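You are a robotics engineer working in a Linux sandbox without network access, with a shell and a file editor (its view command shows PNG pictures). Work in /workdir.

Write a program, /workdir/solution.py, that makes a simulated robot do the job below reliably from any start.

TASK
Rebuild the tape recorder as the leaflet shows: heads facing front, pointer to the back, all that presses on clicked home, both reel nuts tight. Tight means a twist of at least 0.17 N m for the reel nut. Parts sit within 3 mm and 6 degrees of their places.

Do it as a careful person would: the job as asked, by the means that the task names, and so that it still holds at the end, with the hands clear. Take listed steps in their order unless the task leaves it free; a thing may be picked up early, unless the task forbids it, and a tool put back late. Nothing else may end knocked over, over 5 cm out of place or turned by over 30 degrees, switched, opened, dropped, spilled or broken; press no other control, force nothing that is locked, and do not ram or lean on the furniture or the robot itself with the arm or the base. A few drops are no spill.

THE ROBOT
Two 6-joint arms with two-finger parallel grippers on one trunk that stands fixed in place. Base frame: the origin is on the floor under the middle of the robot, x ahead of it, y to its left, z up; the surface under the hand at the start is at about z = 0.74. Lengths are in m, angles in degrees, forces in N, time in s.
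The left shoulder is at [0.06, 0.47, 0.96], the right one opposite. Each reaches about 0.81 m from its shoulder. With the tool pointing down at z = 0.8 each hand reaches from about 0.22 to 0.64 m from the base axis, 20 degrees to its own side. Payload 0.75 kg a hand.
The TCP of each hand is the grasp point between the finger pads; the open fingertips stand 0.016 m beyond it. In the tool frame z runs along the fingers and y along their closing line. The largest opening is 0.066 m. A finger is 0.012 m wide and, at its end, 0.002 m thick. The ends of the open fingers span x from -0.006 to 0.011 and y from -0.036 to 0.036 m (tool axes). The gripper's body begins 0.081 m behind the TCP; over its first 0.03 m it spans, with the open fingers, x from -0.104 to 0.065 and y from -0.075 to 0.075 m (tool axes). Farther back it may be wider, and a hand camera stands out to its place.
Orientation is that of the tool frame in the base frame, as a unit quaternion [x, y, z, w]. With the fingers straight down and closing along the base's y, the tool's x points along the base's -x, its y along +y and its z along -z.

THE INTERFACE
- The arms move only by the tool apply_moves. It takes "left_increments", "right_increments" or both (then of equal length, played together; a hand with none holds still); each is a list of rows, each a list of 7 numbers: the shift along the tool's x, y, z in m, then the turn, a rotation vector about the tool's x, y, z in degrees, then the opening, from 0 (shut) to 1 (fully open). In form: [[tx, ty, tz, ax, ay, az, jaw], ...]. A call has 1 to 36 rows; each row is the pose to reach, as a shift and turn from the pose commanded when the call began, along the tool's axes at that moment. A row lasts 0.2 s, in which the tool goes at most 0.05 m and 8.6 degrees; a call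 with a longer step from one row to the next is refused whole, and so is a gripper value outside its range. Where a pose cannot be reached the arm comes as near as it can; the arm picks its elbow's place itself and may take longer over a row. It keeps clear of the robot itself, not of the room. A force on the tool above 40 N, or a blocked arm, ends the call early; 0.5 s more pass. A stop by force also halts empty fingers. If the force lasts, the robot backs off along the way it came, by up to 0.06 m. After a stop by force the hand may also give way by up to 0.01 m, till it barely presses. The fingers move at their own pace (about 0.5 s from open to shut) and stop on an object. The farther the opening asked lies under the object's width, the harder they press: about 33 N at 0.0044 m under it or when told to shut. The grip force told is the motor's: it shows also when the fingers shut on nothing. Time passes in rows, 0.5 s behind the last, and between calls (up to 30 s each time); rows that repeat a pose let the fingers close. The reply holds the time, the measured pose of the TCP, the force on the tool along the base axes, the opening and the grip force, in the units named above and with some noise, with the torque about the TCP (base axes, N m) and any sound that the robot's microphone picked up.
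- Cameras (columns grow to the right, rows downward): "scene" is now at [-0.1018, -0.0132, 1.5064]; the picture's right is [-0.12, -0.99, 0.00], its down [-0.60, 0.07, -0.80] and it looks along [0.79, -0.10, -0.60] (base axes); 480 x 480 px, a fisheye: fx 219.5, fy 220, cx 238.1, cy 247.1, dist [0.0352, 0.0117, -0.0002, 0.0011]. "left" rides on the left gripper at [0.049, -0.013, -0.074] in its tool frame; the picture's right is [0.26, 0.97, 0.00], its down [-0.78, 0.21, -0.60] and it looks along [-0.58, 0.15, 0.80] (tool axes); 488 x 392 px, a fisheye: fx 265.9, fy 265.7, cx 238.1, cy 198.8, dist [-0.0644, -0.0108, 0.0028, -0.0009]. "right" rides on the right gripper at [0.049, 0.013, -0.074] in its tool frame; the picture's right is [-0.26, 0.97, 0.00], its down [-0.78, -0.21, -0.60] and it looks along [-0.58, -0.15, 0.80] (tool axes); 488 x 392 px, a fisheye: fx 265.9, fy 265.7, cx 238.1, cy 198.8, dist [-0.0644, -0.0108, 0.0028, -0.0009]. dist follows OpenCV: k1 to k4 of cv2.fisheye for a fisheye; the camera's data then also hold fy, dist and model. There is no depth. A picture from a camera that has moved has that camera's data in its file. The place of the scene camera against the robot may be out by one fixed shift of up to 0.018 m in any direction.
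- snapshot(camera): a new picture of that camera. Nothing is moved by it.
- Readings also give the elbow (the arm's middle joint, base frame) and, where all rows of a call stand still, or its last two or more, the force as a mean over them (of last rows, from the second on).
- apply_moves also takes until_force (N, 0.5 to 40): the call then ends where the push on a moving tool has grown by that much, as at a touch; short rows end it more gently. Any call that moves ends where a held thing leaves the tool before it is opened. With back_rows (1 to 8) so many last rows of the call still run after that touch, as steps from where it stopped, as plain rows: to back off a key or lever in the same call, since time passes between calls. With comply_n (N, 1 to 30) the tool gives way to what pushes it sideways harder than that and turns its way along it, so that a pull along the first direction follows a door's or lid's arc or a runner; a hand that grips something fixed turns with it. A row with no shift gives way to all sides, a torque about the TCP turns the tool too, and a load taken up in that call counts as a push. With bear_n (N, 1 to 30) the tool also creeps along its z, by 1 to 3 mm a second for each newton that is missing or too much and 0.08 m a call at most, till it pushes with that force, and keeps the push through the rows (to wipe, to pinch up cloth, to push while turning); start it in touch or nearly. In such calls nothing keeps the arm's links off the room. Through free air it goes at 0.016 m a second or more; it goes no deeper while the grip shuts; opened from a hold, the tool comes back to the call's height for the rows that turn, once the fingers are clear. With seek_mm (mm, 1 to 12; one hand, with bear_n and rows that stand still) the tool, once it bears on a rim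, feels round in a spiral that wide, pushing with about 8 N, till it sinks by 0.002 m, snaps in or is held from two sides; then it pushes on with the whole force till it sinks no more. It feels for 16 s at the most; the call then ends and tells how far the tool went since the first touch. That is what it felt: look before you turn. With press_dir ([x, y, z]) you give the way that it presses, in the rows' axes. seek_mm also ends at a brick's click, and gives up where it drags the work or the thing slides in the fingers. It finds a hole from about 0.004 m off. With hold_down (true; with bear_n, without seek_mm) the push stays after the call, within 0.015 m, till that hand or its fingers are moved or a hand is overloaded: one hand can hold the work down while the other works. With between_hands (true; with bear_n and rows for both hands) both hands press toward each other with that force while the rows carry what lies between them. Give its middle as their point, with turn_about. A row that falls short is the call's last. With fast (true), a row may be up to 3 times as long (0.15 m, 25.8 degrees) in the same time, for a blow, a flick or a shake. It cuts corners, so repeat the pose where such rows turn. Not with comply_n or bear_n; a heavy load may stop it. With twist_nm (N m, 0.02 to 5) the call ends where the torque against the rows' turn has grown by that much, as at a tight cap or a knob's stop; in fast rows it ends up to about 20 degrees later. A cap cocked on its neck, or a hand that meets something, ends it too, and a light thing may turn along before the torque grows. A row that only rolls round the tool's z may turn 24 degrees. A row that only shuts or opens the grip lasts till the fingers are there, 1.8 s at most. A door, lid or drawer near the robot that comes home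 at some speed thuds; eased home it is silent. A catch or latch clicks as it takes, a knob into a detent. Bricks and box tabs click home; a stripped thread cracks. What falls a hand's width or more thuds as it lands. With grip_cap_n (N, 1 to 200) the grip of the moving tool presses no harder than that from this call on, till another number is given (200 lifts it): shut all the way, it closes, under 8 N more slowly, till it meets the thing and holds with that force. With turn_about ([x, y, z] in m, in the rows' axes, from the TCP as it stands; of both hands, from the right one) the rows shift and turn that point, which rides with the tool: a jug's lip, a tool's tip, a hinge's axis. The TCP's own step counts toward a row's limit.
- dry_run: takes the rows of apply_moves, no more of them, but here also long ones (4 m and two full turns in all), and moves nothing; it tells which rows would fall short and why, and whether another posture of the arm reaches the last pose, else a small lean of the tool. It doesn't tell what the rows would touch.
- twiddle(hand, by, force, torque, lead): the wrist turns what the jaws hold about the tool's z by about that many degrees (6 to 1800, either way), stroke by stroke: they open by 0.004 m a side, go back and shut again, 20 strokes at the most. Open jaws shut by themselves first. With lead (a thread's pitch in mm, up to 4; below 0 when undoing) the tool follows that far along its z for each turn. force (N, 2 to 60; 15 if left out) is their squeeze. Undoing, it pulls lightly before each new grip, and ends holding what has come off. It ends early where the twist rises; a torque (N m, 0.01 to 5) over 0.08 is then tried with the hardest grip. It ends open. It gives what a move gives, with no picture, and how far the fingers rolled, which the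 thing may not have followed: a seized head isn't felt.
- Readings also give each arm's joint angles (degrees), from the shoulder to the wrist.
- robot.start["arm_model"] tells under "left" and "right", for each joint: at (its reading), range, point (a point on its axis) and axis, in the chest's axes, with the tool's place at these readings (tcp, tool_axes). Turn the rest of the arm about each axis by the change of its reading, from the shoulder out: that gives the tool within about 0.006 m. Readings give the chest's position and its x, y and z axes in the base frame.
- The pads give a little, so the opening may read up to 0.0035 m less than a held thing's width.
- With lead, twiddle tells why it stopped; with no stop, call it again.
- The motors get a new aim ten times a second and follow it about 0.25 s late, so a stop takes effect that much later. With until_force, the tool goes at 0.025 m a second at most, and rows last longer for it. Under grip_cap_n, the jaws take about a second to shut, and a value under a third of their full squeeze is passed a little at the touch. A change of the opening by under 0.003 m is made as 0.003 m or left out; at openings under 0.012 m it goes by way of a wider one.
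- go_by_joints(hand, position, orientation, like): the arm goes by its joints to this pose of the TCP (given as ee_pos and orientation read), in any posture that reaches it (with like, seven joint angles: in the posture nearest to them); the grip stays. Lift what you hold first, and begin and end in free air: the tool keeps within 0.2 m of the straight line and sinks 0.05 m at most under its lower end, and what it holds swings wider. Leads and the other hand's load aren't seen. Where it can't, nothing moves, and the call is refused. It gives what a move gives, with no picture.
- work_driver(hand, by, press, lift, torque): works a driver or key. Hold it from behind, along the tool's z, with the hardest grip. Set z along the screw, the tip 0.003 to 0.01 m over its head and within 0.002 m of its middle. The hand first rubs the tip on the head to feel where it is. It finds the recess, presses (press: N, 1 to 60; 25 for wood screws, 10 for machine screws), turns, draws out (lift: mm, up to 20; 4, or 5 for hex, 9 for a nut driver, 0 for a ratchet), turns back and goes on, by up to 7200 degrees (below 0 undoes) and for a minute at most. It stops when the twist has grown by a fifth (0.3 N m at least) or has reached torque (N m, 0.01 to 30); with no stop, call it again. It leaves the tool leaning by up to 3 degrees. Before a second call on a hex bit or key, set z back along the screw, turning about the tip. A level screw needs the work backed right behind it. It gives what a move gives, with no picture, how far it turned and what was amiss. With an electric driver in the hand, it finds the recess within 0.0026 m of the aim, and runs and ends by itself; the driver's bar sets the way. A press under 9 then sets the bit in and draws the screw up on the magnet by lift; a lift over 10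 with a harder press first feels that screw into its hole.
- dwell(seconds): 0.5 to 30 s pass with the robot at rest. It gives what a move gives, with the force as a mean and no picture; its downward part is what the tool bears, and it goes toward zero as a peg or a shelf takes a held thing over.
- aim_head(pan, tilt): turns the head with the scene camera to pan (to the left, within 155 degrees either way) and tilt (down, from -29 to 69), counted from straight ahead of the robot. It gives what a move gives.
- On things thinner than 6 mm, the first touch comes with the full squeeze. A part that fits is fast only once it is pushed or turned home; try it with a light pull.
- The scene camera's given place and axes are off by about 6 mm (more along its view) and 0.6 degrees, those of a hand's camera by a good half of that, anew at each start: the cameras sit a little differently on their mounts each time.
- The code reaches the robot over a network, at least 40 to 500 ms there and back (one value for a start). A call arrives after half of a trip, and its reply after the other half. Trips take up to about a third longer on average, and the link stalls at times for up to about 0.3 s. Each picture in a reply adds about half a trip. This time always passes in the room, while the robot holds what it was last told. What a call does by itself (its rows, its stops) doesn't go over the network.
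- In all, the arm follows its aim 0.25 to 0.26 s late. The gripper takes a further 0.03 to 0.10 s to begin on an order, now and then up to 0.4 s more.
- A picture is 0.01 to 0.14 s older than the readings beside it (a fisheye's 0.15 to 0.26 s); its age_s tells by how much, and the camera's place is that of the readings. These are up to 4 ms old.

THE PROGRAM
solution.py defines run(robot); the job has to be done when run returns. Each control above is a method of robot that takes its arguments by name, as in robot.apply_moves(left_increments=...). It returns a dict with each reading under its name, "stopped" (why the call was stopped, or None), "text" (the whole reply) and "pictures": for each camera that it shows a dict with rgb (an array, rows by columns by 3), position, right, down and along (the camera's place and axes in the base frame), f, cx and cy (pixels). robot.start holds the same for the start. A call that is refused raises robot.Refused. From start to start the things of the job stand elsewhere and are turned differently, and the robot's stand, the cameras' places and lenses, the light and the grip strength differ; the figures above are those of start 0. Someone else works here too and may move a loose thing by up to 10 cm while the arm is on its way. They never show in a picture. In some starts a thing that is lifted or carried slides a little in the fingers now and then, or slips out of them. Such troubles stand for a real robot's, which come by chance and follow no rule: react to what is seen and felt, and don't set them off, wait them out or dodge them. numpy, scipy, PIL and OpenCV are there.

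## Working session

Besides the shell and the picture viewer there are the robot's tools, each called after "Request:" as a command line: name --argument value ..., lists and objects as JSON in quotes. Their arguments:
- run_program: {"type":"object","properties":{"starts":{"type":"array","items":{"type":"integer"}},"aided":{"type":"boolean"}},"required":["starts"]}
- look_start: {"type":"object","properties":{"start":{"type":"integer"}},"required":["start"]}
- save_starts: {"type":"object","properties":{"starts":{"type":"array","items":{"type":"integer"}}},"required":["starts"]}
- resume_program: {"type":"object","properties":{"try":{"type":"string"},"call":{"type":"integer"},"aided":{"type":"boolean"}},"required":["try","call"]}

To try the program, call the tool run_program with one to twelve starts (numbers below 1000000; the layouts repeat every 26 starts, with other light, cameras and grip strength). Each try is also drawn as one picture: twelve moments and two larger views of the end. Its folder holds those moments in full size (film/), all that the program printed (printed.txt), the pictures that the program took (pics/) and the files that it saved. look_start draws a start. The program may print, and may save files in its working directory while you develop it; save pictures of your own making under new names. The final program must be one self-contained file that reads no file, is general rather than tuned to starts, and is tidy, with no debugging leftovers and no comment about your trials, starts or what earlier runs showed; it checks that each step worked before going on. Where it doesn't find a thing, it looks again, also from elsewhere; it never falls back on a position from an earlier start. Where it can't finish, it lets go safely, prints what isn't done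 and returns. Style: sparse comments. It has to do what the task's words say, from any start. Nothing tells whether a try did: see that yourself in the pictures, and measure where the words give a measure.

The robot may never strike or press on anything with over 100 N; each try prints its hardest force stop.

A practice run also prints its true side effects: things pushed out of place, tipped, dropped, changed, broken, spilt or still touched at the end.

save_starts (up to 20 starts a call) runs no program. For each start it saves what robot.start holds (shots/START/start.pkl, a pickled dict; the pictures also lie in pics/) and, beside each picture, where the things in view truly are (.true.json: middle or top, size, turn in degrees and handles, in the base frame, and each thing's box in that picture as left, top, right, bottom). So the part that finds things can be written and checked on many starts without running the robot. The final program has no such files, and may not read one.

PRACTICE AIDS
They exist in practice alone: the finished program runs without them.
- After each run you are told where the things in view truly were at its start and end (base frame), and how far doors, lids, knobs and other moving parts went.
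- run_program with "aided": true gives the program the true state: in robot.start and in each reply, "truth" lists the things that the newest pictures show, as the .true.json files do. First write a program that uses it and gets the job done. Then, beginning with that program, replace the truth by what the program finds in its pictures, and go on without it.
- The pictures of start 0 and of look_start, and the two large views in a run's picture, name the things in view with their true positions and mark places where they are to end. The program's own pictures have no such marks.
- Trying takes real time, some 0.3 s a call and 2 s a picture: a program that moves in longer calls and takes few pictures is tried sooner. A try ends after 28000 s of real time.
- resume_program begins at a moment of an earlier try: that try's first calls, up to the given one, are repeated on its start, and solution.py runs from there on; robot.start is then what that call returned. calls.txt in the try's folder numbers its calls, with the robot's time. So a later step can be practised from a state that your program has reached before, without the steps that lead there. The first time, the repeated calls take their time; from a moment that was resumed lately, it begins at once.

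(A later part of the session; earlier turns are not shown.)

```bash
cd /workdir && cat src/detect.py
```

```text
# ---------------------------------------------------------------- finding the parts

def tones(rgb):
    r, g, b = np.moveaxis(np.log(rgb + 10), -1, 0)
    return np.stack([(r + g + b) / 3, r - g, b - (r + g) / 2], -1).astype(np.float32)


# A coat is a paint on a level, a sloping or an upright face.
TONES = (tones(PAINTS[:, None, :3]) - np.outer([0, 0.35, 0.68], X)).reshape(-1, 3).astype(np.float32)
SPREADS = (PAINTS[:, None, [3, 4, 4]] + np.outer([0, 0.4, 1], [0.06, 0.07, 0.04])).reshape(-1, 3).astype(np.float32)
GROUND = (3 * TEAL, 3 * STONE, 3 * CREAM)
STRANGE = 0.5


def coats(eye, rays, placed):
    depth, steep, paint, owner = (a.reshape(rays.shape[:2]) for a in cast(eye, rays.reshape(-1, 3), placed))
    return depth, 3 * paint + np.digitize(steep, (0.2, 0.65)), owner


def surprise(miss, spread):
    return np.minimum(0.5 * ((miss / spread) ** 2).sum(-1) + np.log(spread).sum(-1), STRANGE)


def smooth_ground(tone, inside):
    """The tone of a plain surface without what lies on it."""
    small, inside = tone[::3, ::3], inside[::3, ::3]
    guess = np.median(small[inside], 0) + 0 * small
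    for width, spread in ((16, (0.3, 0.07, 0.07)), (8, (0.22, 0.06, 0.05)), (4, (0.15, 0.05, 0.04)), (3, (0.1, 0.04, 0.03))):
        w = (inside * np.exp(-(((small - guess) / spread) ** 2).sum(-1) ** 2 / 8)).astype(np.float32)
        total = cv2.GaussianBlur(w, (0, 0), width)[..., None]
        guess = (cv2.GaussianBlur(small * w[..., None], (0, 0), width) + 0.02 * guess) / (total + 0.02)
    return cv2.resize(guess.astype(np.float32), None, fx=3, fy=3)[:tone.shape[0], :tone.shape[1]]


def square(n):
    return np.ones((n, n), np.uint8)


class Sight:
    """A located view, compared pixel by pixel with the bare bench."""

    def __init__(self, view, others):
        self.view, self.eye = view, view.T[:3, 3]
        h, w = view.image.shape[:2]
        uv = np.stack(np.meshgrid(np.arange(w), np.arange(h)), -1)
        rays = view.rays(uv).astype(np.float32)
        depth, coat, owner = coats(self.eye, rays, [(BENCH, np.eye(4))] + others + view.carried())
        self.depth, self.drop = depth.astype(np.float32), (depth * rays[..., 2]).astype(np.float16)
        self.known = cv2.erode(((owner == 0) & view.inside(uv, 4)).astype(np.uint8), square(5)) > 0
        self.tone = tones(view.image)
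        self.glare = np.clip((view.image.max(-1, keepdims=True) - 232) / 16, 0, 1).astype(np.float16)
        plain = self.known & np.isin(coat, GROUND)
        self.tone -= np.median((self.tone - TONES[coat])[plain], 0) if plain.any() else 0
        mean, spread = TONES[coat], SPREADS[coat]
        grain = ndimage.gaussian_gradient_magnitude(self.tone[..., 0], 0.8)
        rough = np.zeros((h, w), np.float32)
        for k in GROUND:
            inside = self.known & (coat == k)
            if inside[::3, ::3].sum() > 30:
                mean[inside], spread[inside] = smooth_ground(self.tone, inside)[inside], (0.08, 0.035, 0.03)
                core = cv2.erode(inside.astype(np.uint8), square(9)) > 0
                rough[core] = np.clip(grain[core] / (0.008 + 1.2 * np.median(grain[inside])) - 1.5, 0, 4)
        share = cv2.GaussianBlur(plain[::3, ::3].astype(np.float32), (0, 0), 4) + 0.01
        light = cv2.GaussianBlur((plain * (mean - TONES[coat])[..., 0])[::3, ::3], (0, 0), 4) / share
        light = 0.8 * cv2.resize(light, None, fx=3, fy=3)[:h, :w]
        self.tone[..., 0] -= light
        mean[..., 0] -= light * plain
        rim = cv2.dilate((coat // 3 == WOOD).astype(np.uint8), square(7)) | cv2.morphologyEx(
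            (coat == 3 * TEAL).astype(np.uint8), cv2.MORPH_GRADIENT, square(5)) & cv2.dilate((coat == 3 * STONE).astype(np.uint8), square(5))
        spread = cv2.dilate(spread, square(3))
        miss = np.minimum(self.tone - cv2.erode(mean, square(5)), 0) + np.maximum(self.tone - cv2.dilate(mean, square(5)), 0)
        miss[..., 0] *= np.where(miss[..., 0] < 0, np.clip(spread[..., 0] / 0.3, 0.55, 1), 1)
        self.bare = np.minimum(surprise(miss, spread) + rough, STRANGE)
        self.bare[rim > 0] = np.minimum(self.bare, surprise(self.tone - TONES[3 * WOOD + 1], SPREADS[3 * WOOD + 1]))[rim > 0]
        self.odd = self.known & (np.isin(coat, GROUND) | (coat // 3 == WHITE)) & (self.bare > np.where(plain, -4, -1))

    def window(self, p, radius):
        """The rows and columns round a point."""
        u, v = self.view.project(p)
        r = 1.15 * radius / np.linalg.norm(p - self.eye) * self.view.f[0] + 1
        return np.s_[max(0, int(v - r)):max(0, int(v + r + 2)), max(0, int(u - r)):max(0, int(u + r + 2))]

    def rays(self, window):
        rows, columns = (np.arange(n)[s] for n, s in zip(self.depth.shape, window))
        return self.view.rays(np.stack(np.meshgrid(columns, rows), -1))

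    def coat(self, kind, T, window, hidden=True):
        """The coat that a part would show at each pixel, below 0 where none."""
        depth, coat, _ = coats(self.eye, self.rays(window), [(SHAPES[kind], T)])
        return np.where(depth < self.depth[window] + 0.002, coat, -1) if hidden else coat

    def gain(self, coat, window, light=0.0, trust=1.0):
        """How much better than the bare bench these coats explain each pixel."""
        miss = (self.tone[window] - TONES[coat] - X * light) * (1 - self.glare[window] * np.float32([0.3, 0.7, 0.7]))
        g = self.bare[window] - surprise(miss, SPREADS[coat] * [trust, 1, 1])
        return np.where(self.known[window] & (coat >= 0), np.maximum(g, -5), 0).astype(np.float32)

    def worth(self, kind, T):
        """The evidence for a part, summed over its square millimetres."""
        middle = apply(T, MIDDLES[kind])
        window = self.window(middle, RADII[kind])
        coat = self.coat(kind, T, window)
        if not (coat >= 0).any():
            return 0.0
        light = np.clip(np.median((self.tone[window] - TONES[coat])[coat >= 0, 0]), -0.45, 0.45)
        return self.gain(coat, window, light, 0.8).sum() * self.pixel(middle) ** 2

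    def pixel(self, p):
        return np.linalg.norm(p - self.eye) / self.view.f[0] / MM

    def shows(self, p, radius=0.008):
        """The share of the surroundings of a point that is in plain sight."""
        if not self.view.inside(self.view.project(p), 6):
            return 0.0
        window = self.window(p, radius)
        return float((self.known[window] & (self.depth[window] > np.linalg.norm(p - self.eye) - 0.03)).mean())

    def explain(self, kind, T):
        """Leave out the pixels of a part that has been found."""
        if self.view.inside(self.view.project(apply(T, MIDDLES[kind])), -60):
            window = self.window(apply(T, MIDDLES[kind]), RADII[kind] + 0.008)
            if self.odd[window].size:
                shown = (coats(self.eye, self.rays(window), [(BULKS[kind], T)])[2] >= 0).astype(np.uint8)
                self.known[window] &= shown == 0
                self.odd[window] &= cv2.dilate(shown, square(9)) == 0

    def seeds(self):
        """The middles and areas (mm2) of the patches that nothing explains."""
        odd = self.odd.astype(np.uint8)
        odd = cv2.morphologyEx(cv2.morphologyEx(odd, cv2.MORPH_CLOSE, square(5)), cv2.MORPH_OPEN, square(5))
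        _, labels, stats, middles = cv2.connectedComponentsWithStats(odd)
        found = []
        for k in range(1, len(stats)):
            ray = self.view.rays(middles[k])
            level = self.eye[2] + float(np.median(self.drop[(labels == k) & (self.depth < 2)]))
            p = self.eye + ray * (level + 0.006 - self.eye[2]) / ray[2]
            found.append((p, stats[k, 4] * self.pixel(p) ** 2))
        return found


FLOOR = Relief([(BENCH, np.eye(4))])
PLAUSIBLE = 450
# A large shape finds more to agree with by chance.
HANDICAPS = {kind: 0.8 * max((r / MM) ** 2 - 200, 0) for kind, r in RADII.items()}
SYMMETRIC = ('pinch roller', 'guide roller')
SPINS = {'knob': (12, 360), 'cover': (12, 180), **dict.fromkeys(HEADS, (12, 360)), **dict.fromkeys(REELS, (4, 120))}


def floor_near(p, radius):
    """The heights of the bench round a point."""
    return FLOOR.height(p + np.vstack([ring(0, 0, r, 0, 12) for r in (0, radius / 2, radius)]), 0)


def outward(p):
    """The heading down from the mat's edge that is nearest to a point, and the distance to that edge."""
    d = np.array([MAT[0] - p[0] / MM, p[0] / MM - MAT[1], MAT[2] - p[1] / MM, p[1] / MM - MAT[3]])
    return (np.pi, 0, -np.pi / 2, np.pi / 2)[d.argmax()], d.max() * MM


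def rests(kind, p, level):
    """The ways in which a part may rest near p, each with the play of its tilt in degrees."""
    n, span = SPINS.get(kind, (1, 0))
    spins = [about_z(span * DEG * i / n) for i in range(n)]
    heading, distance = outward(p)
    # A roller looks alike from both ends; one that has toppled off the mat points away from it.
    headings = [about_z(heading + a * DEG) for a in (range(-75, 90, 30) if kind in SYMMETRIC else range(0, 360, 30))]
    if 0 < level < 20:
        return [(R, 5 if kind in HEADS else 0.5) for R in spins] if kind in HEADS + REELS else []
    if kind in HEADS:
        sides = [turn(X * a * np.pi / 2) for a in (1, -1, 2)] + [about_y(a * np.pi / 2) for a in (1, -1)]
        return [(H @ R, 1) for H in headings for R in sides]
    found = [(R, 0.5) for R in spins]
    if kind in ('cap', 'knob', 'nut', 'platform'):
        found.append((about_y(np.pi), 0.5))
    if RADII[kind] < 0.02:
        found += [(H @ about_y(np.pi / 2), 3) for H in headings]
    if level < 0 and distance < RADII[kind] + 0.005:
        tilts = (28, 40) if RADII[kind] < 0.02 else (14, 22) if kind == 'platform' else (8, 15)
        found += [(turn(about_z(heading)[:, 1] * a * DEG) @ R, 8) for a in tilts for R in spins[::2]]
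    return found


def resting(kind, R, level, eye, ray):
    """The pose on a level that has the part's middle on the ray."""
    low = 0 if kind in HEADS and R[2, 2] > 0.9 else (POINTS[kind] @ R[2]).min()
    if kind == 'knob' and abs(R[2, 2]) < 0.1:
        low += 0.0024
    middle = R @ MIDDLES[kind]
    return pose(eye + ray * (level * MM - low + middle[2] - eye[2]) / ray[2] - middle, R)


def guesses(sight, seed, kind):
    """For each level and way of resting, the best pose of a part near the seed, with its worth and its play."""
    ray, found = unit(seed - sight.eye), {}
    for level in (TABLE, 0, RACK, DECK):
        p = sight.eye + ray * (level * MM + 0.006 - sight.eye[2]) / ray[2]
        if np.abs(floor_near(p, 0.016) / MM - level).min() > 1 or not sight.shows(p):
            continue
        inner, outer = sight.window(p, RADII[kind] + 0.002), sight.window(p, 1.7 * RADII[kind] + 0.004)
        if sight.odd[outer].sum() * sight.pixel(p) ** 2 < 0.15 * (RADII[kind] / MM) ** 2:
            continue
        corner = np.array([outer[1].start - inner[1].start, outer[0].start - inner[0].start])
        gains = {}
        for way, (R, play) in enumerate(rests(kind, seed, level)):
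            coat, total = sight.coat(kind, resting(kind, R, level, sight.eye, ray), inner, False), 0
            for k in np.unique(coat[coat >= 0]):
                if k not in gains:
                    gains[k] = sight.gain(k, outer)
                total = total + cv2.matchTemplate(gains[k], (coat == k).astype(np.float32), cv2.TM_CCORR)
            if gains and np.ndim(total):
                _, worth, _, shift = cv2.minMaxLoc(total)
                T = resting(kind, R, level, sight.eye, sight.view.rays(sight.view.project(p) + corner + shift))
                if np.abs(floor_near(apply(T, MIDDLES[kind]), 0.006 + (play > 4) * RADII[kind]) / MM - level).min() < 1:
                    found[level, way] = worth * sight.pixel(p) ** 2 - HANDICAPS[kind], T, play
    return found


def fit_part(views, kind, T, stiffness, others, reach=7, keen=False, home=None):
    """The pose that lays a part's edges on the pictures, and those edges."""
    centred = pose(MIDDLES[kind])
    home, T = (T if home is None else home) @ centred, T @ centred
    while True:
        edges = [Edges(v, [(SHAPES[kind], T @ inv(centred))], others + v.carried(), reach, 2.0, keen) for v in views]
        d, _ = best_nudge(edges, T[:3, 3], stiffness, gap(T, home), reach * np.array([0.5, 0.35, 0.25]))
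        for e in edges:
            e.offset = e.offset - (e.slopes(T[:3, 3]) @ d)[:, None]
        T = nudged(T, d)
        if reach <= 3:
            return T @ inv(centred), edges
        reach = max(3, int(reach * 0.65))


DRAWS = np.random.default_rng(0).normal(size=(4000, 6)) * np.linspace(0, 3, 4000)[:, None]


def track(view, kind, T, stiffness, others):
    """The pose of a part that is thought to be near T, and the share of its edges that the view bears out."""
    middle, reach = pose(MIDDLES[kind]), 22
    edges = Edges(view, [(SHAPES[kind], T)], others + view.carried(), reach, 2.0, True)
    if edges.weight.sum() < 5:
        return T, 0.0
    nudges = DRAWS @ np.linalg.cholesky(np.linalg.inv(stiffness)).T
    near = np.pad(ndimage.grey_dilation(edges.strength, structure=[[-0.75, -0.2, 0, -0.2, -0.75]]), ((0, 0), (1, 1)))
    moved = np.clip(nudges @ edges.slopes((T @ middle)[:3, 3]).T + reach + 1.5, 0, 2 * reach + 2).astype(int)
    shares = near[np.arange(len(near)), moved] @ edges.weight / edges.weight.sum()
    unlikely = 0.06 * np.log1p((DRAWS ** 2).sum(1) / 6)
    fits = []
    for _ in range(3):
        k = (shares - unlikely).argmax()
        shares[np.abs(moved - moved[k]).mean(1) < 2] = 0
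        guess = nudged(T @ middle, nudges[k]) @ inv(middle)
        found, (e,) = fit_part([view], kind, guess, stiffness, others, 4, True, T)
        d = gap(T @ middle, found @ middle)
        share = e.support() / max(e.weight.sum(), 8)
        fits.append((share - 0.06 * np.log1p(d @ stiffness @ d / 6), found, share))
    return max(fits, key=lambda f: f[0])[1:]


def wrong_end(sight, T):
    """Whether the sight shows a cap's hole at its closed end, or none at its open end."""
    below = (sight.eye - T[:3, 3]) @ T[:3, 2] < 0
    end = shifted(T, 0 if below else 2 * MIDDLES['cap'][2] * T[:3, 2])
    if abs(unit(sight.eye - end[:3, 3]) @ T[:3, 2]) < 0.55 or sight.pixel(end[:3, 3]) > 0.9 or sight.shows(end[:3, 3], 0.004) < 0.9:
        return False
    rings = apply(end, np.stack([ring(0, 0, r, 0, 12) for r in (0.8, 2, 4.3, 5.2)]) * MM)
    light = np.log(sight.view.sample(sight.view.project(rings)).mean(-1) + 10)
    return below != (np.median(light[2:].max(0) - light[:2].min(0)) > 0.08)


def weigh(sights, kind, T, play):
    """Fit a guess to all the sights; gives its evidence and its pose."""
    stiffness = spring((3, 3, 0.2 + 0.2 * play), (play, play, 10))
    views, guess, bench = [s.view for s in sights], T, [(BENCH, np.eye(4))]
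    if RADII[kind] > 0.04:
        T, _ = fit_part(views, kind, T, stiffness / 4, bench, 18)
    T, edges = fit_part(views, kind, fit_part(views, kind, T, stiffness, bench)[0], stiffness, bench, 4, True, T)
    lines = [(e.support(0.8) - 0.3 * e.weight.sum()) * 3 * s.pixel(T[:3, 3]) for e, s in zip(edges, sights)]
    evidence = np.mean([s.worth(kind, T) for s in sights]) + 35 * np.mean(lines) - HANDICAPS[kind]
    # Shadows and stains have no sharp outline.
    share = sum(e.support(0.8) for e in edges) / (sum(e.weight.sum() for e in edges) + 1e-9)
    credit = np.clip((share - 0.22) / 0.1, 0, 1) * 0.8 ** (kind == 'cap' and sum(wrong_end(s, T) for s in sights))
    middle, R = apply(T, MIDDLES[kind]), T[:3, :3]
    skin = (POINTS[kind] - MIDDLES[kind]) * np.linspace([0, 0, 1], 1, 12)[:, None]
    rise, tipped = middle[2] - apply(guess, MIDDLES[kind])[2], angle(R @ guess[2, :3], Z)
    if play > 6:
        under = skin @ R.T + middle
        middle[2] += (FLOOR.height(under, 0).clip(max=0) - under[..., 2]).max()
        evidence, flaws = evidence - 200, [angle(R[:, 2], Z) < 0.5 * angle(guess[:3, 2], Z)]
    else:
        if play < 4:
            R, middle[2] = turn(np.cross(R @ guess[2, :3], Z)) @ R, middle[2] - rise
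        core = (1 - 0.003 / RADII[kind]) * skin @ R.T + middle
        flaws = [abs(rise) > 0.004, tipped > (4 + 2 * play) * DEG, (FLOOR.height(core, 0).clip(max=0) > core[..., 2] + 0.003).any()]
    evidence = min(evidence, evidence * credit * 0.75 ** sum(flaws))
    STAT[evidence] = [(e.support(0.8), e.weight.sum(), s.worth(kind, T), s.pixel(T[:3, 3])) for e, s in zip(edges, sights)]  #D
    return evidence, pose(middle - R @ MIDDLES[kind], R)


STAT = {}  #D


def identify(sights, seed, kinds):
    """For each kind that may lie at the seed, its best poses with their evidence."""
    rough = {}
    for kind in kinds:
        each = [guesses(sight, seed, kind) for sight in sights[:2]]
        ways = [[g[way] for g in each if way in g] for way in sorted(set().union(*each))]
        rough[kind] = sorted(((np.mean([g[0] for g in way]), *max(way, key=lambda g: g[0])[1:]) for way in ways), key=lambda g: -g[0])
    top = max([g[0][0] for g in rough.values() if g], default=0)
    found = []
    for kind, options in rough.items():
        tried = []
        for worth, T, play in options:
            if worth < max(0.6 * top - 600, 0.7 * options[0][0] - 400, -400) or len(tried) > 15:
                break
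            alike = sum(angle(T[:3, 2], B[:3, 2]) < 0.2 and abs(T[2, 3] - B[2, 3]) < 0.004 for B in tried)
            if kind in HEADS + REELS + ('cover',) or alike < 1 + (kind == 'knob'):
                tried.append(T)
                found.append((*weigh(sights, kind, T, play), kind))
    return sorted(found, key=lambda f: -f[0])


def best_sights(sights, p, n=4):
    """The sights that show a point best, from different directions."""
    merit = np.array([s.shows(p) ** 2 / s.pixel(p) ** 2 for s in sights])
    rays, chosen = unit(p - np.array([s.eye for s in sights])), []
    while len(chosen) < n and merit.max() > (0.3 if chosen else 0.1):
        chosen.append(sights[merit.argmax()])
        merit = merit * (1 - np.exp(-((rays - rays[merit.argmax()]) ** 2).sum(1) / 0.05))
    return chosen


class Part:
    """A loose thing: what it may be, and what it is taken for."""

    def __init__(self, options):
        self.options, self.inspected = options, False
        self.evidence, self.T, self.kind = options[0]

    @property
    def tilt(self):
        return angle(self.T[:3, 2], Z)

    @property
    def lead(self):
        """By how much its evidence beats that of any other kind or way of lying."""
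        def differs(T, kind):
            alike = np.diag(self.T[:3, :3].T @ T[:3, :3])
            return kind != self.kind or (abs(alike[2]) if kind in SYMMETRIC else alike[2]) < 0.93 or (kind in HEADS and alike[0] < 0.9)
        return self.evidence - max([w for w, T, kind in self.options if differs(T, kind)], default=0)

    @property
    def middle(self):
        return apply(self.T, MIDDLES[self.kind])

    @property
    def level(self):
        return np.abs(self.T[2, :3]).max() > 0.9995

    def put(self, T):
        self.T, self.options = T, [(self.evidence, T, self.kind)]


def overlap(a, b):
    """Whether the middle of one part lies within the other."""
    def within(part, p):
        p = apply(inv(part.T), p)
        return any((s.normals[:-2] @ p < s.offsets[:-2] + 0.004).all() and abs(p[2] - s.middle[2]) < 0.02 for s in BULKS[part.kind])
    return within(a, b.middle) or within(b, a.middle)


def examine(sights, p, kinds):
    """Identify what lies at p, and again from its middle if that is elsewhere."""
    options, seeds = [], []
    while sights and len(seeds) < 3 and all(np.linalg.norm(p - seed) > 0.005 for seed in seeds):
        seeds.append(p)
        options = sorted(options + identify(sights, p, kinds), key=lambda o: -o[0])
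        p = Part(options).middle if options and options[0][0] > 0 else p
    return [o for o in options if overlap(Part(options), Part([o]))]


def find_parts(sights, wanted, known, hints, admits):
    """The wanted parts that the sights show beside the known ones, at the hints or at any other admitted place."""
    for sight in sights:
        for part in known:
            sight.explain(part.kind, part.T)
    found, tried, hints, seeds = [], [], list(hints), None
    missing = Counter(wanted) - Counter(part.kind for part in known)
    while hints or missing and (not known or Counter(wanted) - Counter(part.kind for part in known + found)):
        if not hints and seeds is None:
            seeds = sorted(((area ** 0.3 / s.pixel(p) * s.shows(p), *p) for s in sights for p, area in s.seeds()
                            if area > 45 and s.pixel(p) < 1.4 and p[0] < 0.26 and admits(p)), reverse=True)
        kinds = sorted(set(wanted if hints else missing))
        fresh = hints or [np.array(p) for merit, *p in seeds if merit > 1 and all(np.linalg.norm(p - q) > 0.012 for q in tried)]
        if not fresh:
            break
        p = fresh.pop(0)
        options = examine(best_sights(sights, p), p, kinds)
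        part = options and Part(options)
        if part and part.evidence > PLAUSIBLE and admits(part.middle) and not any(overlap(part, other) for other in known + found):
            found.append(part)
            seeds = None
            for s in sights:
                s.explain(part.kind, part.T)
        else:
            tried.append(p)
    return found


def sort_out(parts, wanted):
    """Share the wanted kinds out among the parts; gives those that got one."""
    worth = np.array([[max([w for w, _, k in part.options if k == kind], default=0) / part.options[0][0] ** 0.5
                       for kind in wanted] for part in parts]).reshape(len(parts), len(wanted))
    chosen = []
    for i, j in zip(*optimize.linear_sum_assignment(-np.maximum(worth, 0))):
        if worth[i, j] > 5:
            parts[i].evidence, parts[i].T, parts[i].kind = next(o for o in parts[i].options if o[2] == wanted[j])
            chosen.append(parts[i])
    return chosen


def find_leaflet(views):
    """The pose of the leaflet, by its bright border against what lies behind."""
    t = np.linspace(0.03, 0.97, 32)[:, None]
    rim = np.vstack([a + (b - a) * t for a, b in zip(SHEET, np.roll(SHEET, -1, 0))])
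    inward = np.repeat(unit(np.roll(SHEET, -2, 0) - np.roll(SHEET, -1, 0)), len(t), 0)
    maps = []
    for view in views:
        h, w = view.image.shape[:2]
        uv = np.stack(np.meshgrid(np.arange(0, w, 4), np.arange(0, h, 4)), -1)
        depth, _, owner = coats(view.T[:3, 3], view.rays(uv), [(BENCH[:2], np.eye(4))] + view.carried())
        hidden = cv2.resize(cv2.dilate((owner >= 0).astype(np.uint8), square(3)), (w, h)) > 0
        maps.append(np.where(hidden, np.nan, cv2.GaussianBlur(tones(view.image)[..., 0], (0, 0), 1)))
    best = np.array([0.24, 0, 0])
    for span, n, width in (((0.08, 0.08, 0.32), (17, 17, 17), 0.008), ((0.01, 0.01, 0.04), (9, 9, 9), 0.004)):
        grid = np.stack(np.meshgrid(*[np.linspace(-s, s, k) for s, k in zip(span, n)]), -1).reshape(-1, 3) + best
        frames = np.array([pose([x, y, TABLE * MM], about_z(a)) for x, y, a in grid])
        points = np.stack([rim + inward * width, rim - inward * width]) @ np.swapaxes(frames[:, None, :3, :3], -1, -2)
        score = 0
        for view, light in zip(views, maps):
            uv = view.project(points + frames[:, None, None, :3, 3])
            seen = view.inside(uv)
            u, v = np.moveaxis((uv * seen[..., None]).round().astype(int), -1, 0)
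            value = np.where(seen, light[v, u], np.nan)
            score = score + np.nansum(np.clip(value[:, 0] - value[:, 1], -0.15, 0.2), 1)
        best = grid[score.argmax()]
    return frames[score.argmax()]
```

```bash
cd /workdir && cat src/solids.py src/locate.py; cat lib.py; cat t_knob.py
```

```text
# ---------------------------------------------------------------- shapes

# The colour of a level face, then how far its brightness and its tint vary with the light.
PAINTS = np.array([
    (24, 21, 16, 0.55, 0.2), (80, 71, 63, 0.3, 0.035), (135, 118, 92, 0.35, 0.07), (232, 221, 184, 0.18, 0.07),
    (212, 205, 186, 0.28, 0.06), (100, 141, 131, 0.25, 0.06), (187, 171, 151, 0.25, 0.04), (240, 185, 120, 0.4, 0.1),
    (190, 68, 54, 0.38, 0.24), (100, 122, 178, 0.3, 0.11), (128, 77, 52, 0.4, 0.2), (190, 185, 168, 0.45, 0.08),
    (135, 110, 55, 0.45, 0.19)])
BLACK, DARK, GREY, CREAM, WHITE, TEAL, STONE, WOOD, RED, BLUE, TAPE, STEEL, BRASS = range(len(PAINTS))


class Solid:
    """A convex solid between two rings of points, given in mm."""

    def __init__(self, low, high, paint, top=None, trust=1.0):
        low, high = np.asarray(low, float) * MM, np.asarray(high, float) * MM
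        n = len(low)
        i, j = np.arange(n), np.roll(np.arange(n), -1)
        self.points = np.vstack([low, high])
        self.middle = self.points.mean(0)
        self.radius = np.linalg.norm(self.points - self.middle, axis=1).max()
        normals = unit(np.vstack([np.cross(high[j] - low, high - low[j]) * 1e6,
                                  np.cross(low, low[j]).sum(0) * 1e6, np.cross(high, high[j]).sum(0) * 1e6]))
        centres = np.vstack([(low + low[j] + high + high[j]) / 4, low.mean(0), high.mean(0)])
        self.normals = normals * np.sign(((centres - self.middle) * normals).sum(1))[:, None]
        self.offsets = (self.normals * centres).sum(1)
        self.ends = np.vstack([np.c_[i, j], np.c_[i, j] + n, np.c_[j, j + n]])
        self.faces = np.vstack([np.c_[i, i * 0 + n], np.c_[i, i * 0 + n + 1], np.c_[i, j]])
        self.sharp = (self.normals[self.faces[:, 0]] * self.normals[self.faces[:, 1]]).sum(1) < 0.85
        self.paints, self.trust = np.array([paint] * (n + 1) + [paint if top is None else top]), trust


def ring(x, y, r, z, n, phase=0.0):
    a = phase + np.arange(n) * 2 * np.pi / n
    return np.c_[x + r * np.cos(a), y + r * np.sin(a), np.full(n, z)]


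def round_bar(x, y, r, z0, z1, paint, r1=None, n=None, **kw):
    n = n or (16 if r < 5 else 24 if r < 15 else 48)
    k = 1 + (np.pi / n) ** 2 / 3
    return Solid(ring(x, y, r * k, z0, n), ring(x, y, (r1 or r) * k, z1, n), paint, **kw)


def prism(outline, z0, z1, paint, **kw):
    return Solid([(*p, z0) for p in outline], [(*p, z1) for p in outline], paint, **kw)


def box(x0, x1, y0, y1, z0, z1, paint, **kw):
    return prism([(x0, y0), (x1, y0), (x1, y1), (x0, y1)], z0, z1, paint, **kw)


def cast(origin, rays, placed):
    """Depth, steepness, paint and owner (index into placed, -1 for none) of what each ray meets first."""
    if len(rays) > 25000:
        return tuple(map(np.concatenate, zip(*[cast(origin, half, placed) for half in np.array_split(rays, 2)])))
    depth, owner = np.full(len(rays), np.inf), np.full(len(rays), -1)
    steep, paint = np.zeros(len(rays)), np.full(len(rays), -1)
    for k, (solids, T) in enumerate(placed):
        o, d = (origin - T[:3, 3]) @ T[:3, :3], rays @ T[:3, :3]
        for s in solids:
            m = s.middle - o
            far = m @ m - s.radius ** 2
            near = np.flatnonzero(d @ m > np.sqrt(far)) if far > 0 else np.arange(len(d))
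            if not len(near):
                continue
            rate = d[near] @ s.normals.T
            rate[np.abs(rate) < 1e-9] = 1e-9
            t = (s.offsets - s.normals @ o) / rate
            entry = np.where(rate < 0, t, -np.inf)
            face, t0 = entry.argmax(1), entry.max(1)
            hit = (t0 > 0) & (t0 < np.where(rate > 0, t, np.inf).min(1)) & (t0 < depth[near])
            near, face = near[hit], face[hit]
            depth[near], owner[near], paint[near] = t0[hit], k, s.paints[face]
            steep[near] = np.minimum(1 - s.normals[face] @ T[2, :3], 1.2)
    return depth, steep, paint, owner


# ---------------------------------------------------------------- pictures

class View:
    """One fisheye picture and the pose T of its camera (x right, y down, z along)."""

    def __init__(self, picture):
        self.image = cv2.GaussianBlur(picture['rgb'].astype(np.float32), (0, 0), 0.5)
        self.f = np.array([picture['f'], picture['fy']])
        self.c = np.array([picture['cx'], picture['cy']])
        self.k = np.r_[np.asarray(picture['dist'])[::-1], 1.0]
        u, _, vt = np.linalg.svd(np.c_[picture['right'], picture['down'], picture['along']])
        self.T = pose(picture['position'], u @ vt)
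        self.riders = []

    def project(self, points, T=None):
        T = self.T if T is None else T
        p = (points - T[:3, 3]) @ T[:3, :3]
        r = np.hypot(p[..., 0], p[..., 1]) + 1e-12
        t = np.arctan2(r, p[..., 2])
        d = np.where(t < 1.4, t * np.polyval(self.k, t * t), t * 5)
        return p[..., :2] * (d / r)[..., None] * self.f + self.c

    def rays(self, uv):
        m = (np.asarray(uv, float) - self.c) / self.f
        d = np.linalg.norm(m, axis=-1) + 1e-12
        table = np.linspace(0, 1.4, 700)
        t = np.interp(d, table * np.polyval(self.k, table ** 2), table)
        return np.concatenate([m * (np.sin(t) / d)[..., None], np.cos(t)[..., None]], -1) @ self.T[:3, :3].T

    def inside(self, uv, margin=3):
        h, w = self.image.shape[:2]
        u, v = uv[..., 0], uv[..., 1]
        return ((u > margin) & (u < w - 1 - margin) & (v > margin) & (v < h - 1 - margin)
                & (np.linalg.norm(uv - self.c, axis=-1) < self.f[0] - margin))

    def sample(self, uv):
        flat = np.asarray(uv, np.float32).reshape(-1, uv.shape[-2], 2)
        out = cv2.remap(self.image, flat[..., 0], flat[..., 1], cv2.INTER_LINEAR, borderMode=cv2.BORDER_REPLICATE)
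        return out.reshape(*uv.shape[:-1], 3)

    def carried(self):
        """What rides with the camera, placed in the world."""
        return [(solids, self.T @ T) for solids, T in self.riders]


class Edges:
    """Points on the edges that some solids should show in a view, and the picture's edges near them."""

    def __init__(self, view, sought, others, reach, spacing=3.0, keen=False):
        self.view, self.keen = view, keen
        eye = view.T[:3, 3]
        a, b, trust, source = [], [], [], []
        for k, (solids, T) in enumerate(sought):
            o = (eye - T[:3, 3]) @ T[:3, :3]
            for j, s in enumerate(solids):
                front = (s.normals @ o > s.offsets)[s.faces]
                shown = np.flatnonzero(((front[:, 0] != front[:, 1]) | (front[:, 0] & s.sharp)) & (s.trust > 0))
                ends = apply(T, s.points)[s.ends[shown]]
                a.append(ends[:, 0]), b.append(ends[:, 1]), trust.append(np.full(len(shown), s.trust))
                source.append(np.c_[shown * 0 + k, shown * 0 + j, shown])
        a, b, trust, source = (np.concatenate(v) for v in (a, b, trust, source))
        along = unit(b - a)
        nearest = a + along * np.clip(((eye - a) * along).sum(1), 0, np.linalg.norm(b - a, axis=1))[:, None]
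        pixels = np.linalg.norm(b - a, axis=1) / np.linalg.norm(nearest - eye, axis=1) * view.f[0]
        count = np.clip(np.ceil(pixels / spacing), 1, 400).astype(int)
        e = np.repeat(np.arange(len(a)), count)
        part = (np.arange(len(e)) - np.repeat(np.cumsum(count) - count, count) + 0.5) / count[e]
        points = a[e] + (b - a)[e] * part[:, None]
        uv = view.project(points)
        step = (view.project(points + along[e] * 1e-4) - uv) * 1e4 * (np.linalg.norm(b - a, axis=1) / count)[e, None]
        keep = view.inside(uv)
        e, part, points, uv, step = e[keep], part[keep], points[keep], uv[keep], step[keep]
        normal = unit(step[:, ::-1] * [1, -1])
        n = len(uv)
        rays = view.rays(np.vstack([uv, uv - 1.2 * normal, uv + 1.2 * normal]))
        depth, steep, paint, owner = (a.reshape(3, n) for a in cast(eye, rays, sought + others))
        colour, depth = PAINTS[paint, :3] * np.exp(-0.7 * steep[..., None]), np.minimum(depth, 9)
        distance = np.linalg.norm(points - eye, axis=1)
        change = colour[2] - colour[1]
        vague = ((paint[1:] >= STEEL) | (owner[1:] < 0)).any(0)
        hidden = (depth[0] < distance - 0.0012) | ((owner[1:] >= len(sought)) & (depth[1:] < distance - 0.01)).any(0)
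        flush = np.abs(depth[1] - depth[2]) < 0.004
        contrast = np.linalg.norm(change, axis=1)
        vague |= keen & (contrast < 12)
        keep = ~hidden & ((contrast > 12) | (vague & ~flush))
        self.points, self.uv, self.normal = points[keep], uv[keep], normal[keep]
        self.source, self.part = source[e][keep], part[keep]
        self.weight = (trust[e] * np.minimum(np.linalg.norm(step, axis=1) / 3, 1) * np.where(vague, 0.5, 1))[keep]
        self.change, self.vague = change[keep], vague[keep]
        self.search(reach)

    def search(self, reach):
        if not len(self.uv):
            self.offset = self.strength = np.zeros((0, 1))
            return
        s = np.arange(-reach - 2, reach + 3.0)
        line = self.uv[:, None] + s[:, None] * self.normal[:, None]
        side = self.normal[:, None, ::-1] * [0.8, -0.8]
        left, middle, right = (self.view.sample(line + side * k * (1.5 if self.keen else 1)) for k in (-1, 0, 1))
        profile = (left + middle + right) / 3
        slope = (profile[:, 2:] - profile[:, :-2]) / 2
        signed, size = (slope * unit(self.change)[:, None]).sum(2), np.linalg.norm(slope, axis=2)
        r = size if self.keen else np.where(self.vague[:, None], size, signed)
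        before, peak, after = r[:, :-2], r[:, 1:-1], r[:, 2:]
        found = (peak > before) & (peak >= after) & self.view.inside(line[:, 2:-2], 2)
        self.offset = s[2:-2] + np.clip(0.5 * (after - before) / np.maximum(2 * peak - before - after, 1e-6), -1, 1)
        if self.keen:
            # Shade and glare upset the colours: take any edge that runs the right way.
            clear = np.maximum(peak ** 2 - 0.52 * ((left - right)[:, 2:-2] ** 2).sum(2), 0)
            due = 2.5 + 0.025 * profile[:, 2:-2].mean(2)
            self.strength = found * clear / (clear + due ** 2) * np.where(self.vague[:, None] | (signed[:, 1:-1] > 0), 1, 0.7)
        else:
            due = np.where(self.vague, 20, np.clip(0.2 * np.linalg.norm(self.change, axis=1), 6, 30))
            self.strength = found * (peak > 2.5) * np.minimum(peak / due[:, None], 1) ** 2

    def pull(self, moved, width):
        """For points moved along their normals: where the nearby picture edges lie, and how much they count."""
        w = self.strength * np.exp(-0.5 * ((self.offset - moved[:, None]) / width) ** 2)
        total = w.sum(1)
        return (w * self.offset).sum(1) / (total + 1e-9), self.weight * total / (total + 0.1)

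    def support(self, width=1.0):
        """The weight of the edges that the picture bears out."""
        return float(self.weight @ (self.strength * np.exp(-0.5 * (self.offset / width) ** 2)).max(1, initial=0))

    def slopes(self, pivot):
        """Pixels along the normal for a nudge of the points about the pivot."""
        g = np.stack([((self.view.project(self.points + 1e-5 * d) - self.uv) * self.normal).sum(1) for d in np.eye(3)], 1)
        return np.c_[g, np.cross(self.points - pivot, g)] * 1e5


def best_nudge(edge_sets, pivot, stiffness, home, widths):
    """The nudge about the pivot that lays the edges on the pictures, held toward `home` by `stiffness`."""
    slopes = [e.slopes(pivot) for e in edge_sets]
    d = np.zeros(6)
    for width in widths:
        H, g = stiffness.copy(), stiffness @ home
        for e, J in zip(edge_sets, slopes):
            aim, w = e.pull(J @ d, width)
            w = w / max(1.0, (width / 2) ** 2)
            H += J.T @ (J * w[:, None])
            g += J.T @ (w * aim)
        d = np.linalg.solve(H, g)
    return d, H


def spring(shift, twist, axes=np.eye(3)):
    """Stiffness for spreads in mm and degrees along the given axes."""
    K = np.zeros((6, 6))
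    K[:3, :3] = axes @ np.diag(np.ones(3) / (np.asarray(shift) * MM) ** 2) @ axes.T
    K[3:, 3:] = axes @ np.diag(np.ones(3) / (np.asarray(twist) * DEG) ** 2) @ axes.T
    return K


# ---------------------------------------------------------------- finding the bench

def mat_colour(rgb):
    """From 0 to 1: how much a colour is that of the teal mat."""
    r, g, b = np.moveaxis(rgb + 12, -1, 0)
    return np.clip((np.minimum(g, b * 1.12) / r - 1.12) / 0.2, 0, 1)


def mat_samples(eye, hiders=()):
    """Points in and round the mat, with +1 where the eye should see the mat and -1 where not."""
    x, y = np.meshgrid(np.arange(-0.25, 0.2, 0.012), np.arange(-0.45, 0.45, 0.012))
    points = np.c_[x.ravel(), y.ravel(), np.zeros(x.size)]
    rays = unit(points - eye)
    on_mat = cast(eye, rays, [(BENCH, np.eye(4))])[2] == TEAL
    free = cast(eye, rays, list(hiders))[3] < 0
    return points[free], np.where(on_mat, 1.0, -1.0)[free]


def mat_agreement(view, teal, points, signs, cameras):
    scores = []
    for T in cameras:
        uv = view.project(points, T)
        seen = view.inside(uv)
        u, v = uv[seen].round().astype(int).T
        scores.append(teal[v, u] @ signs[seen])
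    return np.array(scores)


def find_bench(view):
    """The bench frame in the base frame, roughly, from the scene camera."""
    teal = cv2.GaussianBlur(mat_colour(view.image), (0, 0), 1.5) - 0.3
    best = np.array([0.5, 0.0, 0.0])
    for span, n in (((0.2, 0.3, 0.0), (11, 15, 1)), ((0.04, 0.04, 0.3), (5, 5, 9)), ((0.02, 0.02, 0.06), (7, 7, 7))):
        grid = np.stack(np.meshgrid(*[np.linspace(-s, s, k) for s, k in zip(span, n)]), -1).reshape(-1, 3) + best
        frames = [pose([x, y, 0.751], about_z(a)) for x, y, a in np.vstack([best, grid])]
        points, signs = mat_samples((inv(frames[0]) @ view.T)[:3, 3])
        best = grid[mat_agreement(view, teal, points, signs, [inv(F) @ view.T for F in frames[1:]]).argmax()]
    return pose([*best[:2], 0.751], about_z(best[2]))


def rough_camera(view):
    """Turn a camera that is several degrees off until the mat lies where it should."""
    h, w = view.image.shape[:2]
    uv = np.stack(np.meshgrid(np.arange(0, w, 4), np.arange(0, h, 4)), -1)
    free = cast(view.T[:3, 3], view.rays(uv.reshape(-1, 2)), view.carried())[3].reshape(uv.shape[:2]) < 0
    teal = cv2.GaussianBlur(mat_colour(view.image) - 0.4, (0, 0), 2) * cv2.resize(free.astype(np.float32), (w, h))
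    points, signs = mat_samples(view.T[:3, 3])
    for span in (7.5, 2.5):
        steps = np.linspace(-span, span, 7) * DEG
        turns = np.stack(np.meshgrid(steps, steps, steps), -1).reshape(-1, 3)
        cameras = [nudged(view.T, np.r_[0, 0, 0, t]) for t in turns]
        view.T = cameras[mat_agreement(view, teal, points, signs, cameras).argmax()]


def fit_camera(view, guess, spread, known, others, reach):
    """Move the camera until the bench and the known parts lie on the picture. Gives the stiffness and the support."""
    stiffness = np.linalg.inv(spread)
    while True:
        edges = Edges(view, [(BENCH, np.eye(4))] + known, others + view.carried(), reach)
        d, H = best_nudge([edges], view.T[:3, 3], stiffness, -gap(view.T, guess), reach * np.array([0.5, 0.35, 0.25]))
        edges.offset = edges.offset - (edges.slopes(view.T[:3, 3]) @ d)[:, None]
        view.T = nudged(view.T, -d)
        if reach <= 4:
            return H - stiffness, edges.support() / max(edges.weight.sum(), 20)
        reach = max(4, int(reach * 0.55))


def locate(arm, view, known=(), others=()):
    """Fix the camera's place from the picture and let the arm learn from it."""
    guess, _, spread = arm.expected()
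    unsure = np.sqrt(np.trace(spread[3:, 3:])) * view.f[0]
    before = view.T
    for wide in (unsure > 8, True):
        view.T = before
        if wide:
            rough_camera(view)
        reach = 24 if wide else int(np.clip(3 * unsure, 7, 24))
        gained, support = fit_camera(view, guess, spread, list(known), list(others), reach)
        if support > 0.5:
            arm.learn(view.T, gained)
            return support
    view.T = before
    return 0.0
import re
for _f in ['geom','solids','models','arm','locate','plan','detect','grips','devtools']: exec(open(f'/workdir/src/{_f}.py').read())
from util import *
np.set_printoptions(precision=2,suppress=True,linewidth=200)
def draw(view, edge_sets, sc=2, roi=None):
    im=cv2.resize(np.clip(view.image,0,255).astype(np.uint8),None,fx=sc,fy=sc,interpolation=cv2.INTER_CUBIC)
    for e in edge_sets:
        ok=(e.strength*np.exp(-.5*e.offset**2)).max(1,initial=0)
        for p,o in zip(e.uv,ok):
            q=(p+.5)*sc-.5
            cv2.circle(im,(int(q[0]*16),int(q[1]*16)),12,(0,255,0) if o>.4 else (255,0,255),-1,cv2.LINE_AA,4)
    if roi is not None:
        x,y,r=roi; im=cv2.getRectSubPix(im,(int(2*r*sc),int(2*r*sc)),(float(x*sc),float(y*sc)))
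    return im[::-1,::-1]
def render(view, placed):
    h,w=view.image.shape[:2]
    uv=np.stack(np.meshgrid(np.arange(w),np.arange(h)),-1).reshape(-1,2)
    _,sh,p,_=cast(view.T[:3,3],view.rays(uv),placed)
    return (PAINTS[p,:3]*np.exp(-.7*sh[:,None])).reshape(h,w,3).clip(0,255).astype(np.uint8)
def views(run):
    out={};last=None
    for n,name,kw,res in load(run):
        if isinstance(res,dict) and 't' in res: last=res
        if isinstance(res,dict):
            for c,p in res.get('pictures',{}).items():
                v=View(p);v.name=c;v.read=last;v.T0=v.T.copy();v.truth=res.get('truth');v.n=n
                if c!='scene': v.tool=pose(last[c+'_ee_pos'],Rotation.from_quat(last[c+'_orientation']).as_matrix());v.open=last[c+'_opening']
                out[n if n else c]=v
    return out
def noted(run):
    """views with the notes the program made"""
    out=[];v=None;last=None
    for n,name,kw,res in load(run):
        if isinstance(res,dict) and 't' in res: last=res
        if name=='snapshot':
            c=kw['camera'];v=View(res['pictures'][c]);v.name=c;v.n=n;v.truth=res.get('truth');v.read=last;v.T0=v.T.copy()
        if name=='view':
            v.label=kw['label'];v.info=res;v.T=res['T'].copy()
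            if 'mount' in res: v.riders=[(s,inv(res['mount'])@T) for s,T in fingers(res['opening'])]
            out.append(v)
    return out
def u8(v): return np.clip(v.image,0,255).astype(np.uint8)
def crop(v,p,r,size=240,im=None,gamma=1):
    uv=v.project(np.asarray(p,float)); rp=r/np.linalg.norm(p-v.T[:3,3])*v.f[0]
    s=size/(2*rp); M=np.array([[-s,0,size/2+s*uv[0]],[0,-s,size/2+s*uv[1]]])
    out=cv2.warpAffine(u8(v) if im is None else im,M,(size,size),flags=cv2.INTER_CUBIC)
    return (255*(out/255.)**gamma).astype(np.uint8),M
LAY=pickle.load(open('/workdir/layouts.pkl','rb'))
def origin(s):
    o=LAY[s%26][0]; return np.array([0.4765 if o[0] < .5 else 0.5265, round(o[1] / .025) * .025, 0.7513])
S9=[0,1,2,3,6,8,11,12,13,14,17,19]
from lib import *
# views of standing or held knobs with their true yaw
out=[];ims=[];lab=[]
for s in (104,131,106,133,110,138,115,142,117,144,121,149):
    O=origin(s)
    for v in noted((14,s)):
        ts=[t for t in v.truth or [] if 'knob' in t['name']]
        if not ts or not v.info['support']: continue
        t=ts[0]; c=np.array(t['centre'])-O; d=np.linalg.norm(c-v.T[:3,3])
        held=v.info['held'] and v.info['held'][0]=='knob'
        if t['tilt']<6 and d<.175 and v.inside(v.project(c),30) and angle(c-v.T[:3,3],v.T[:3,2])<35*DEG and (held or not v.info['held']):
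            out.append((s,v.n,held,c,t['yaw'],t['tilt'],v))
print(len(out),sum(bool(a[2]) for a in out))
K=[dict(s=s,n=n,held=bool(h),c=c,yaw=y,tilt=t,view={k:x for k,x in vars(v).items() if k in('image','f','c','k','T')},info=v.info) for s,n,h,c,y,t,v in out]
pickle.dump(K,open('knobs.pkl','wb'))
sel=[a for a in out if a[2]][::2][:12]+[a for a in out if not a[2] and a[3][2]<.05][::3][:12]
for s,n,h,c,y,t,v in sel:
    ims.append(crop(v,c,.019,230,gamma=.7)[0]); lab.append('%d:%d %s'%(s,n,'H' if h else ''))
mont(ims,6,'v/a.png',labels=lab)
```

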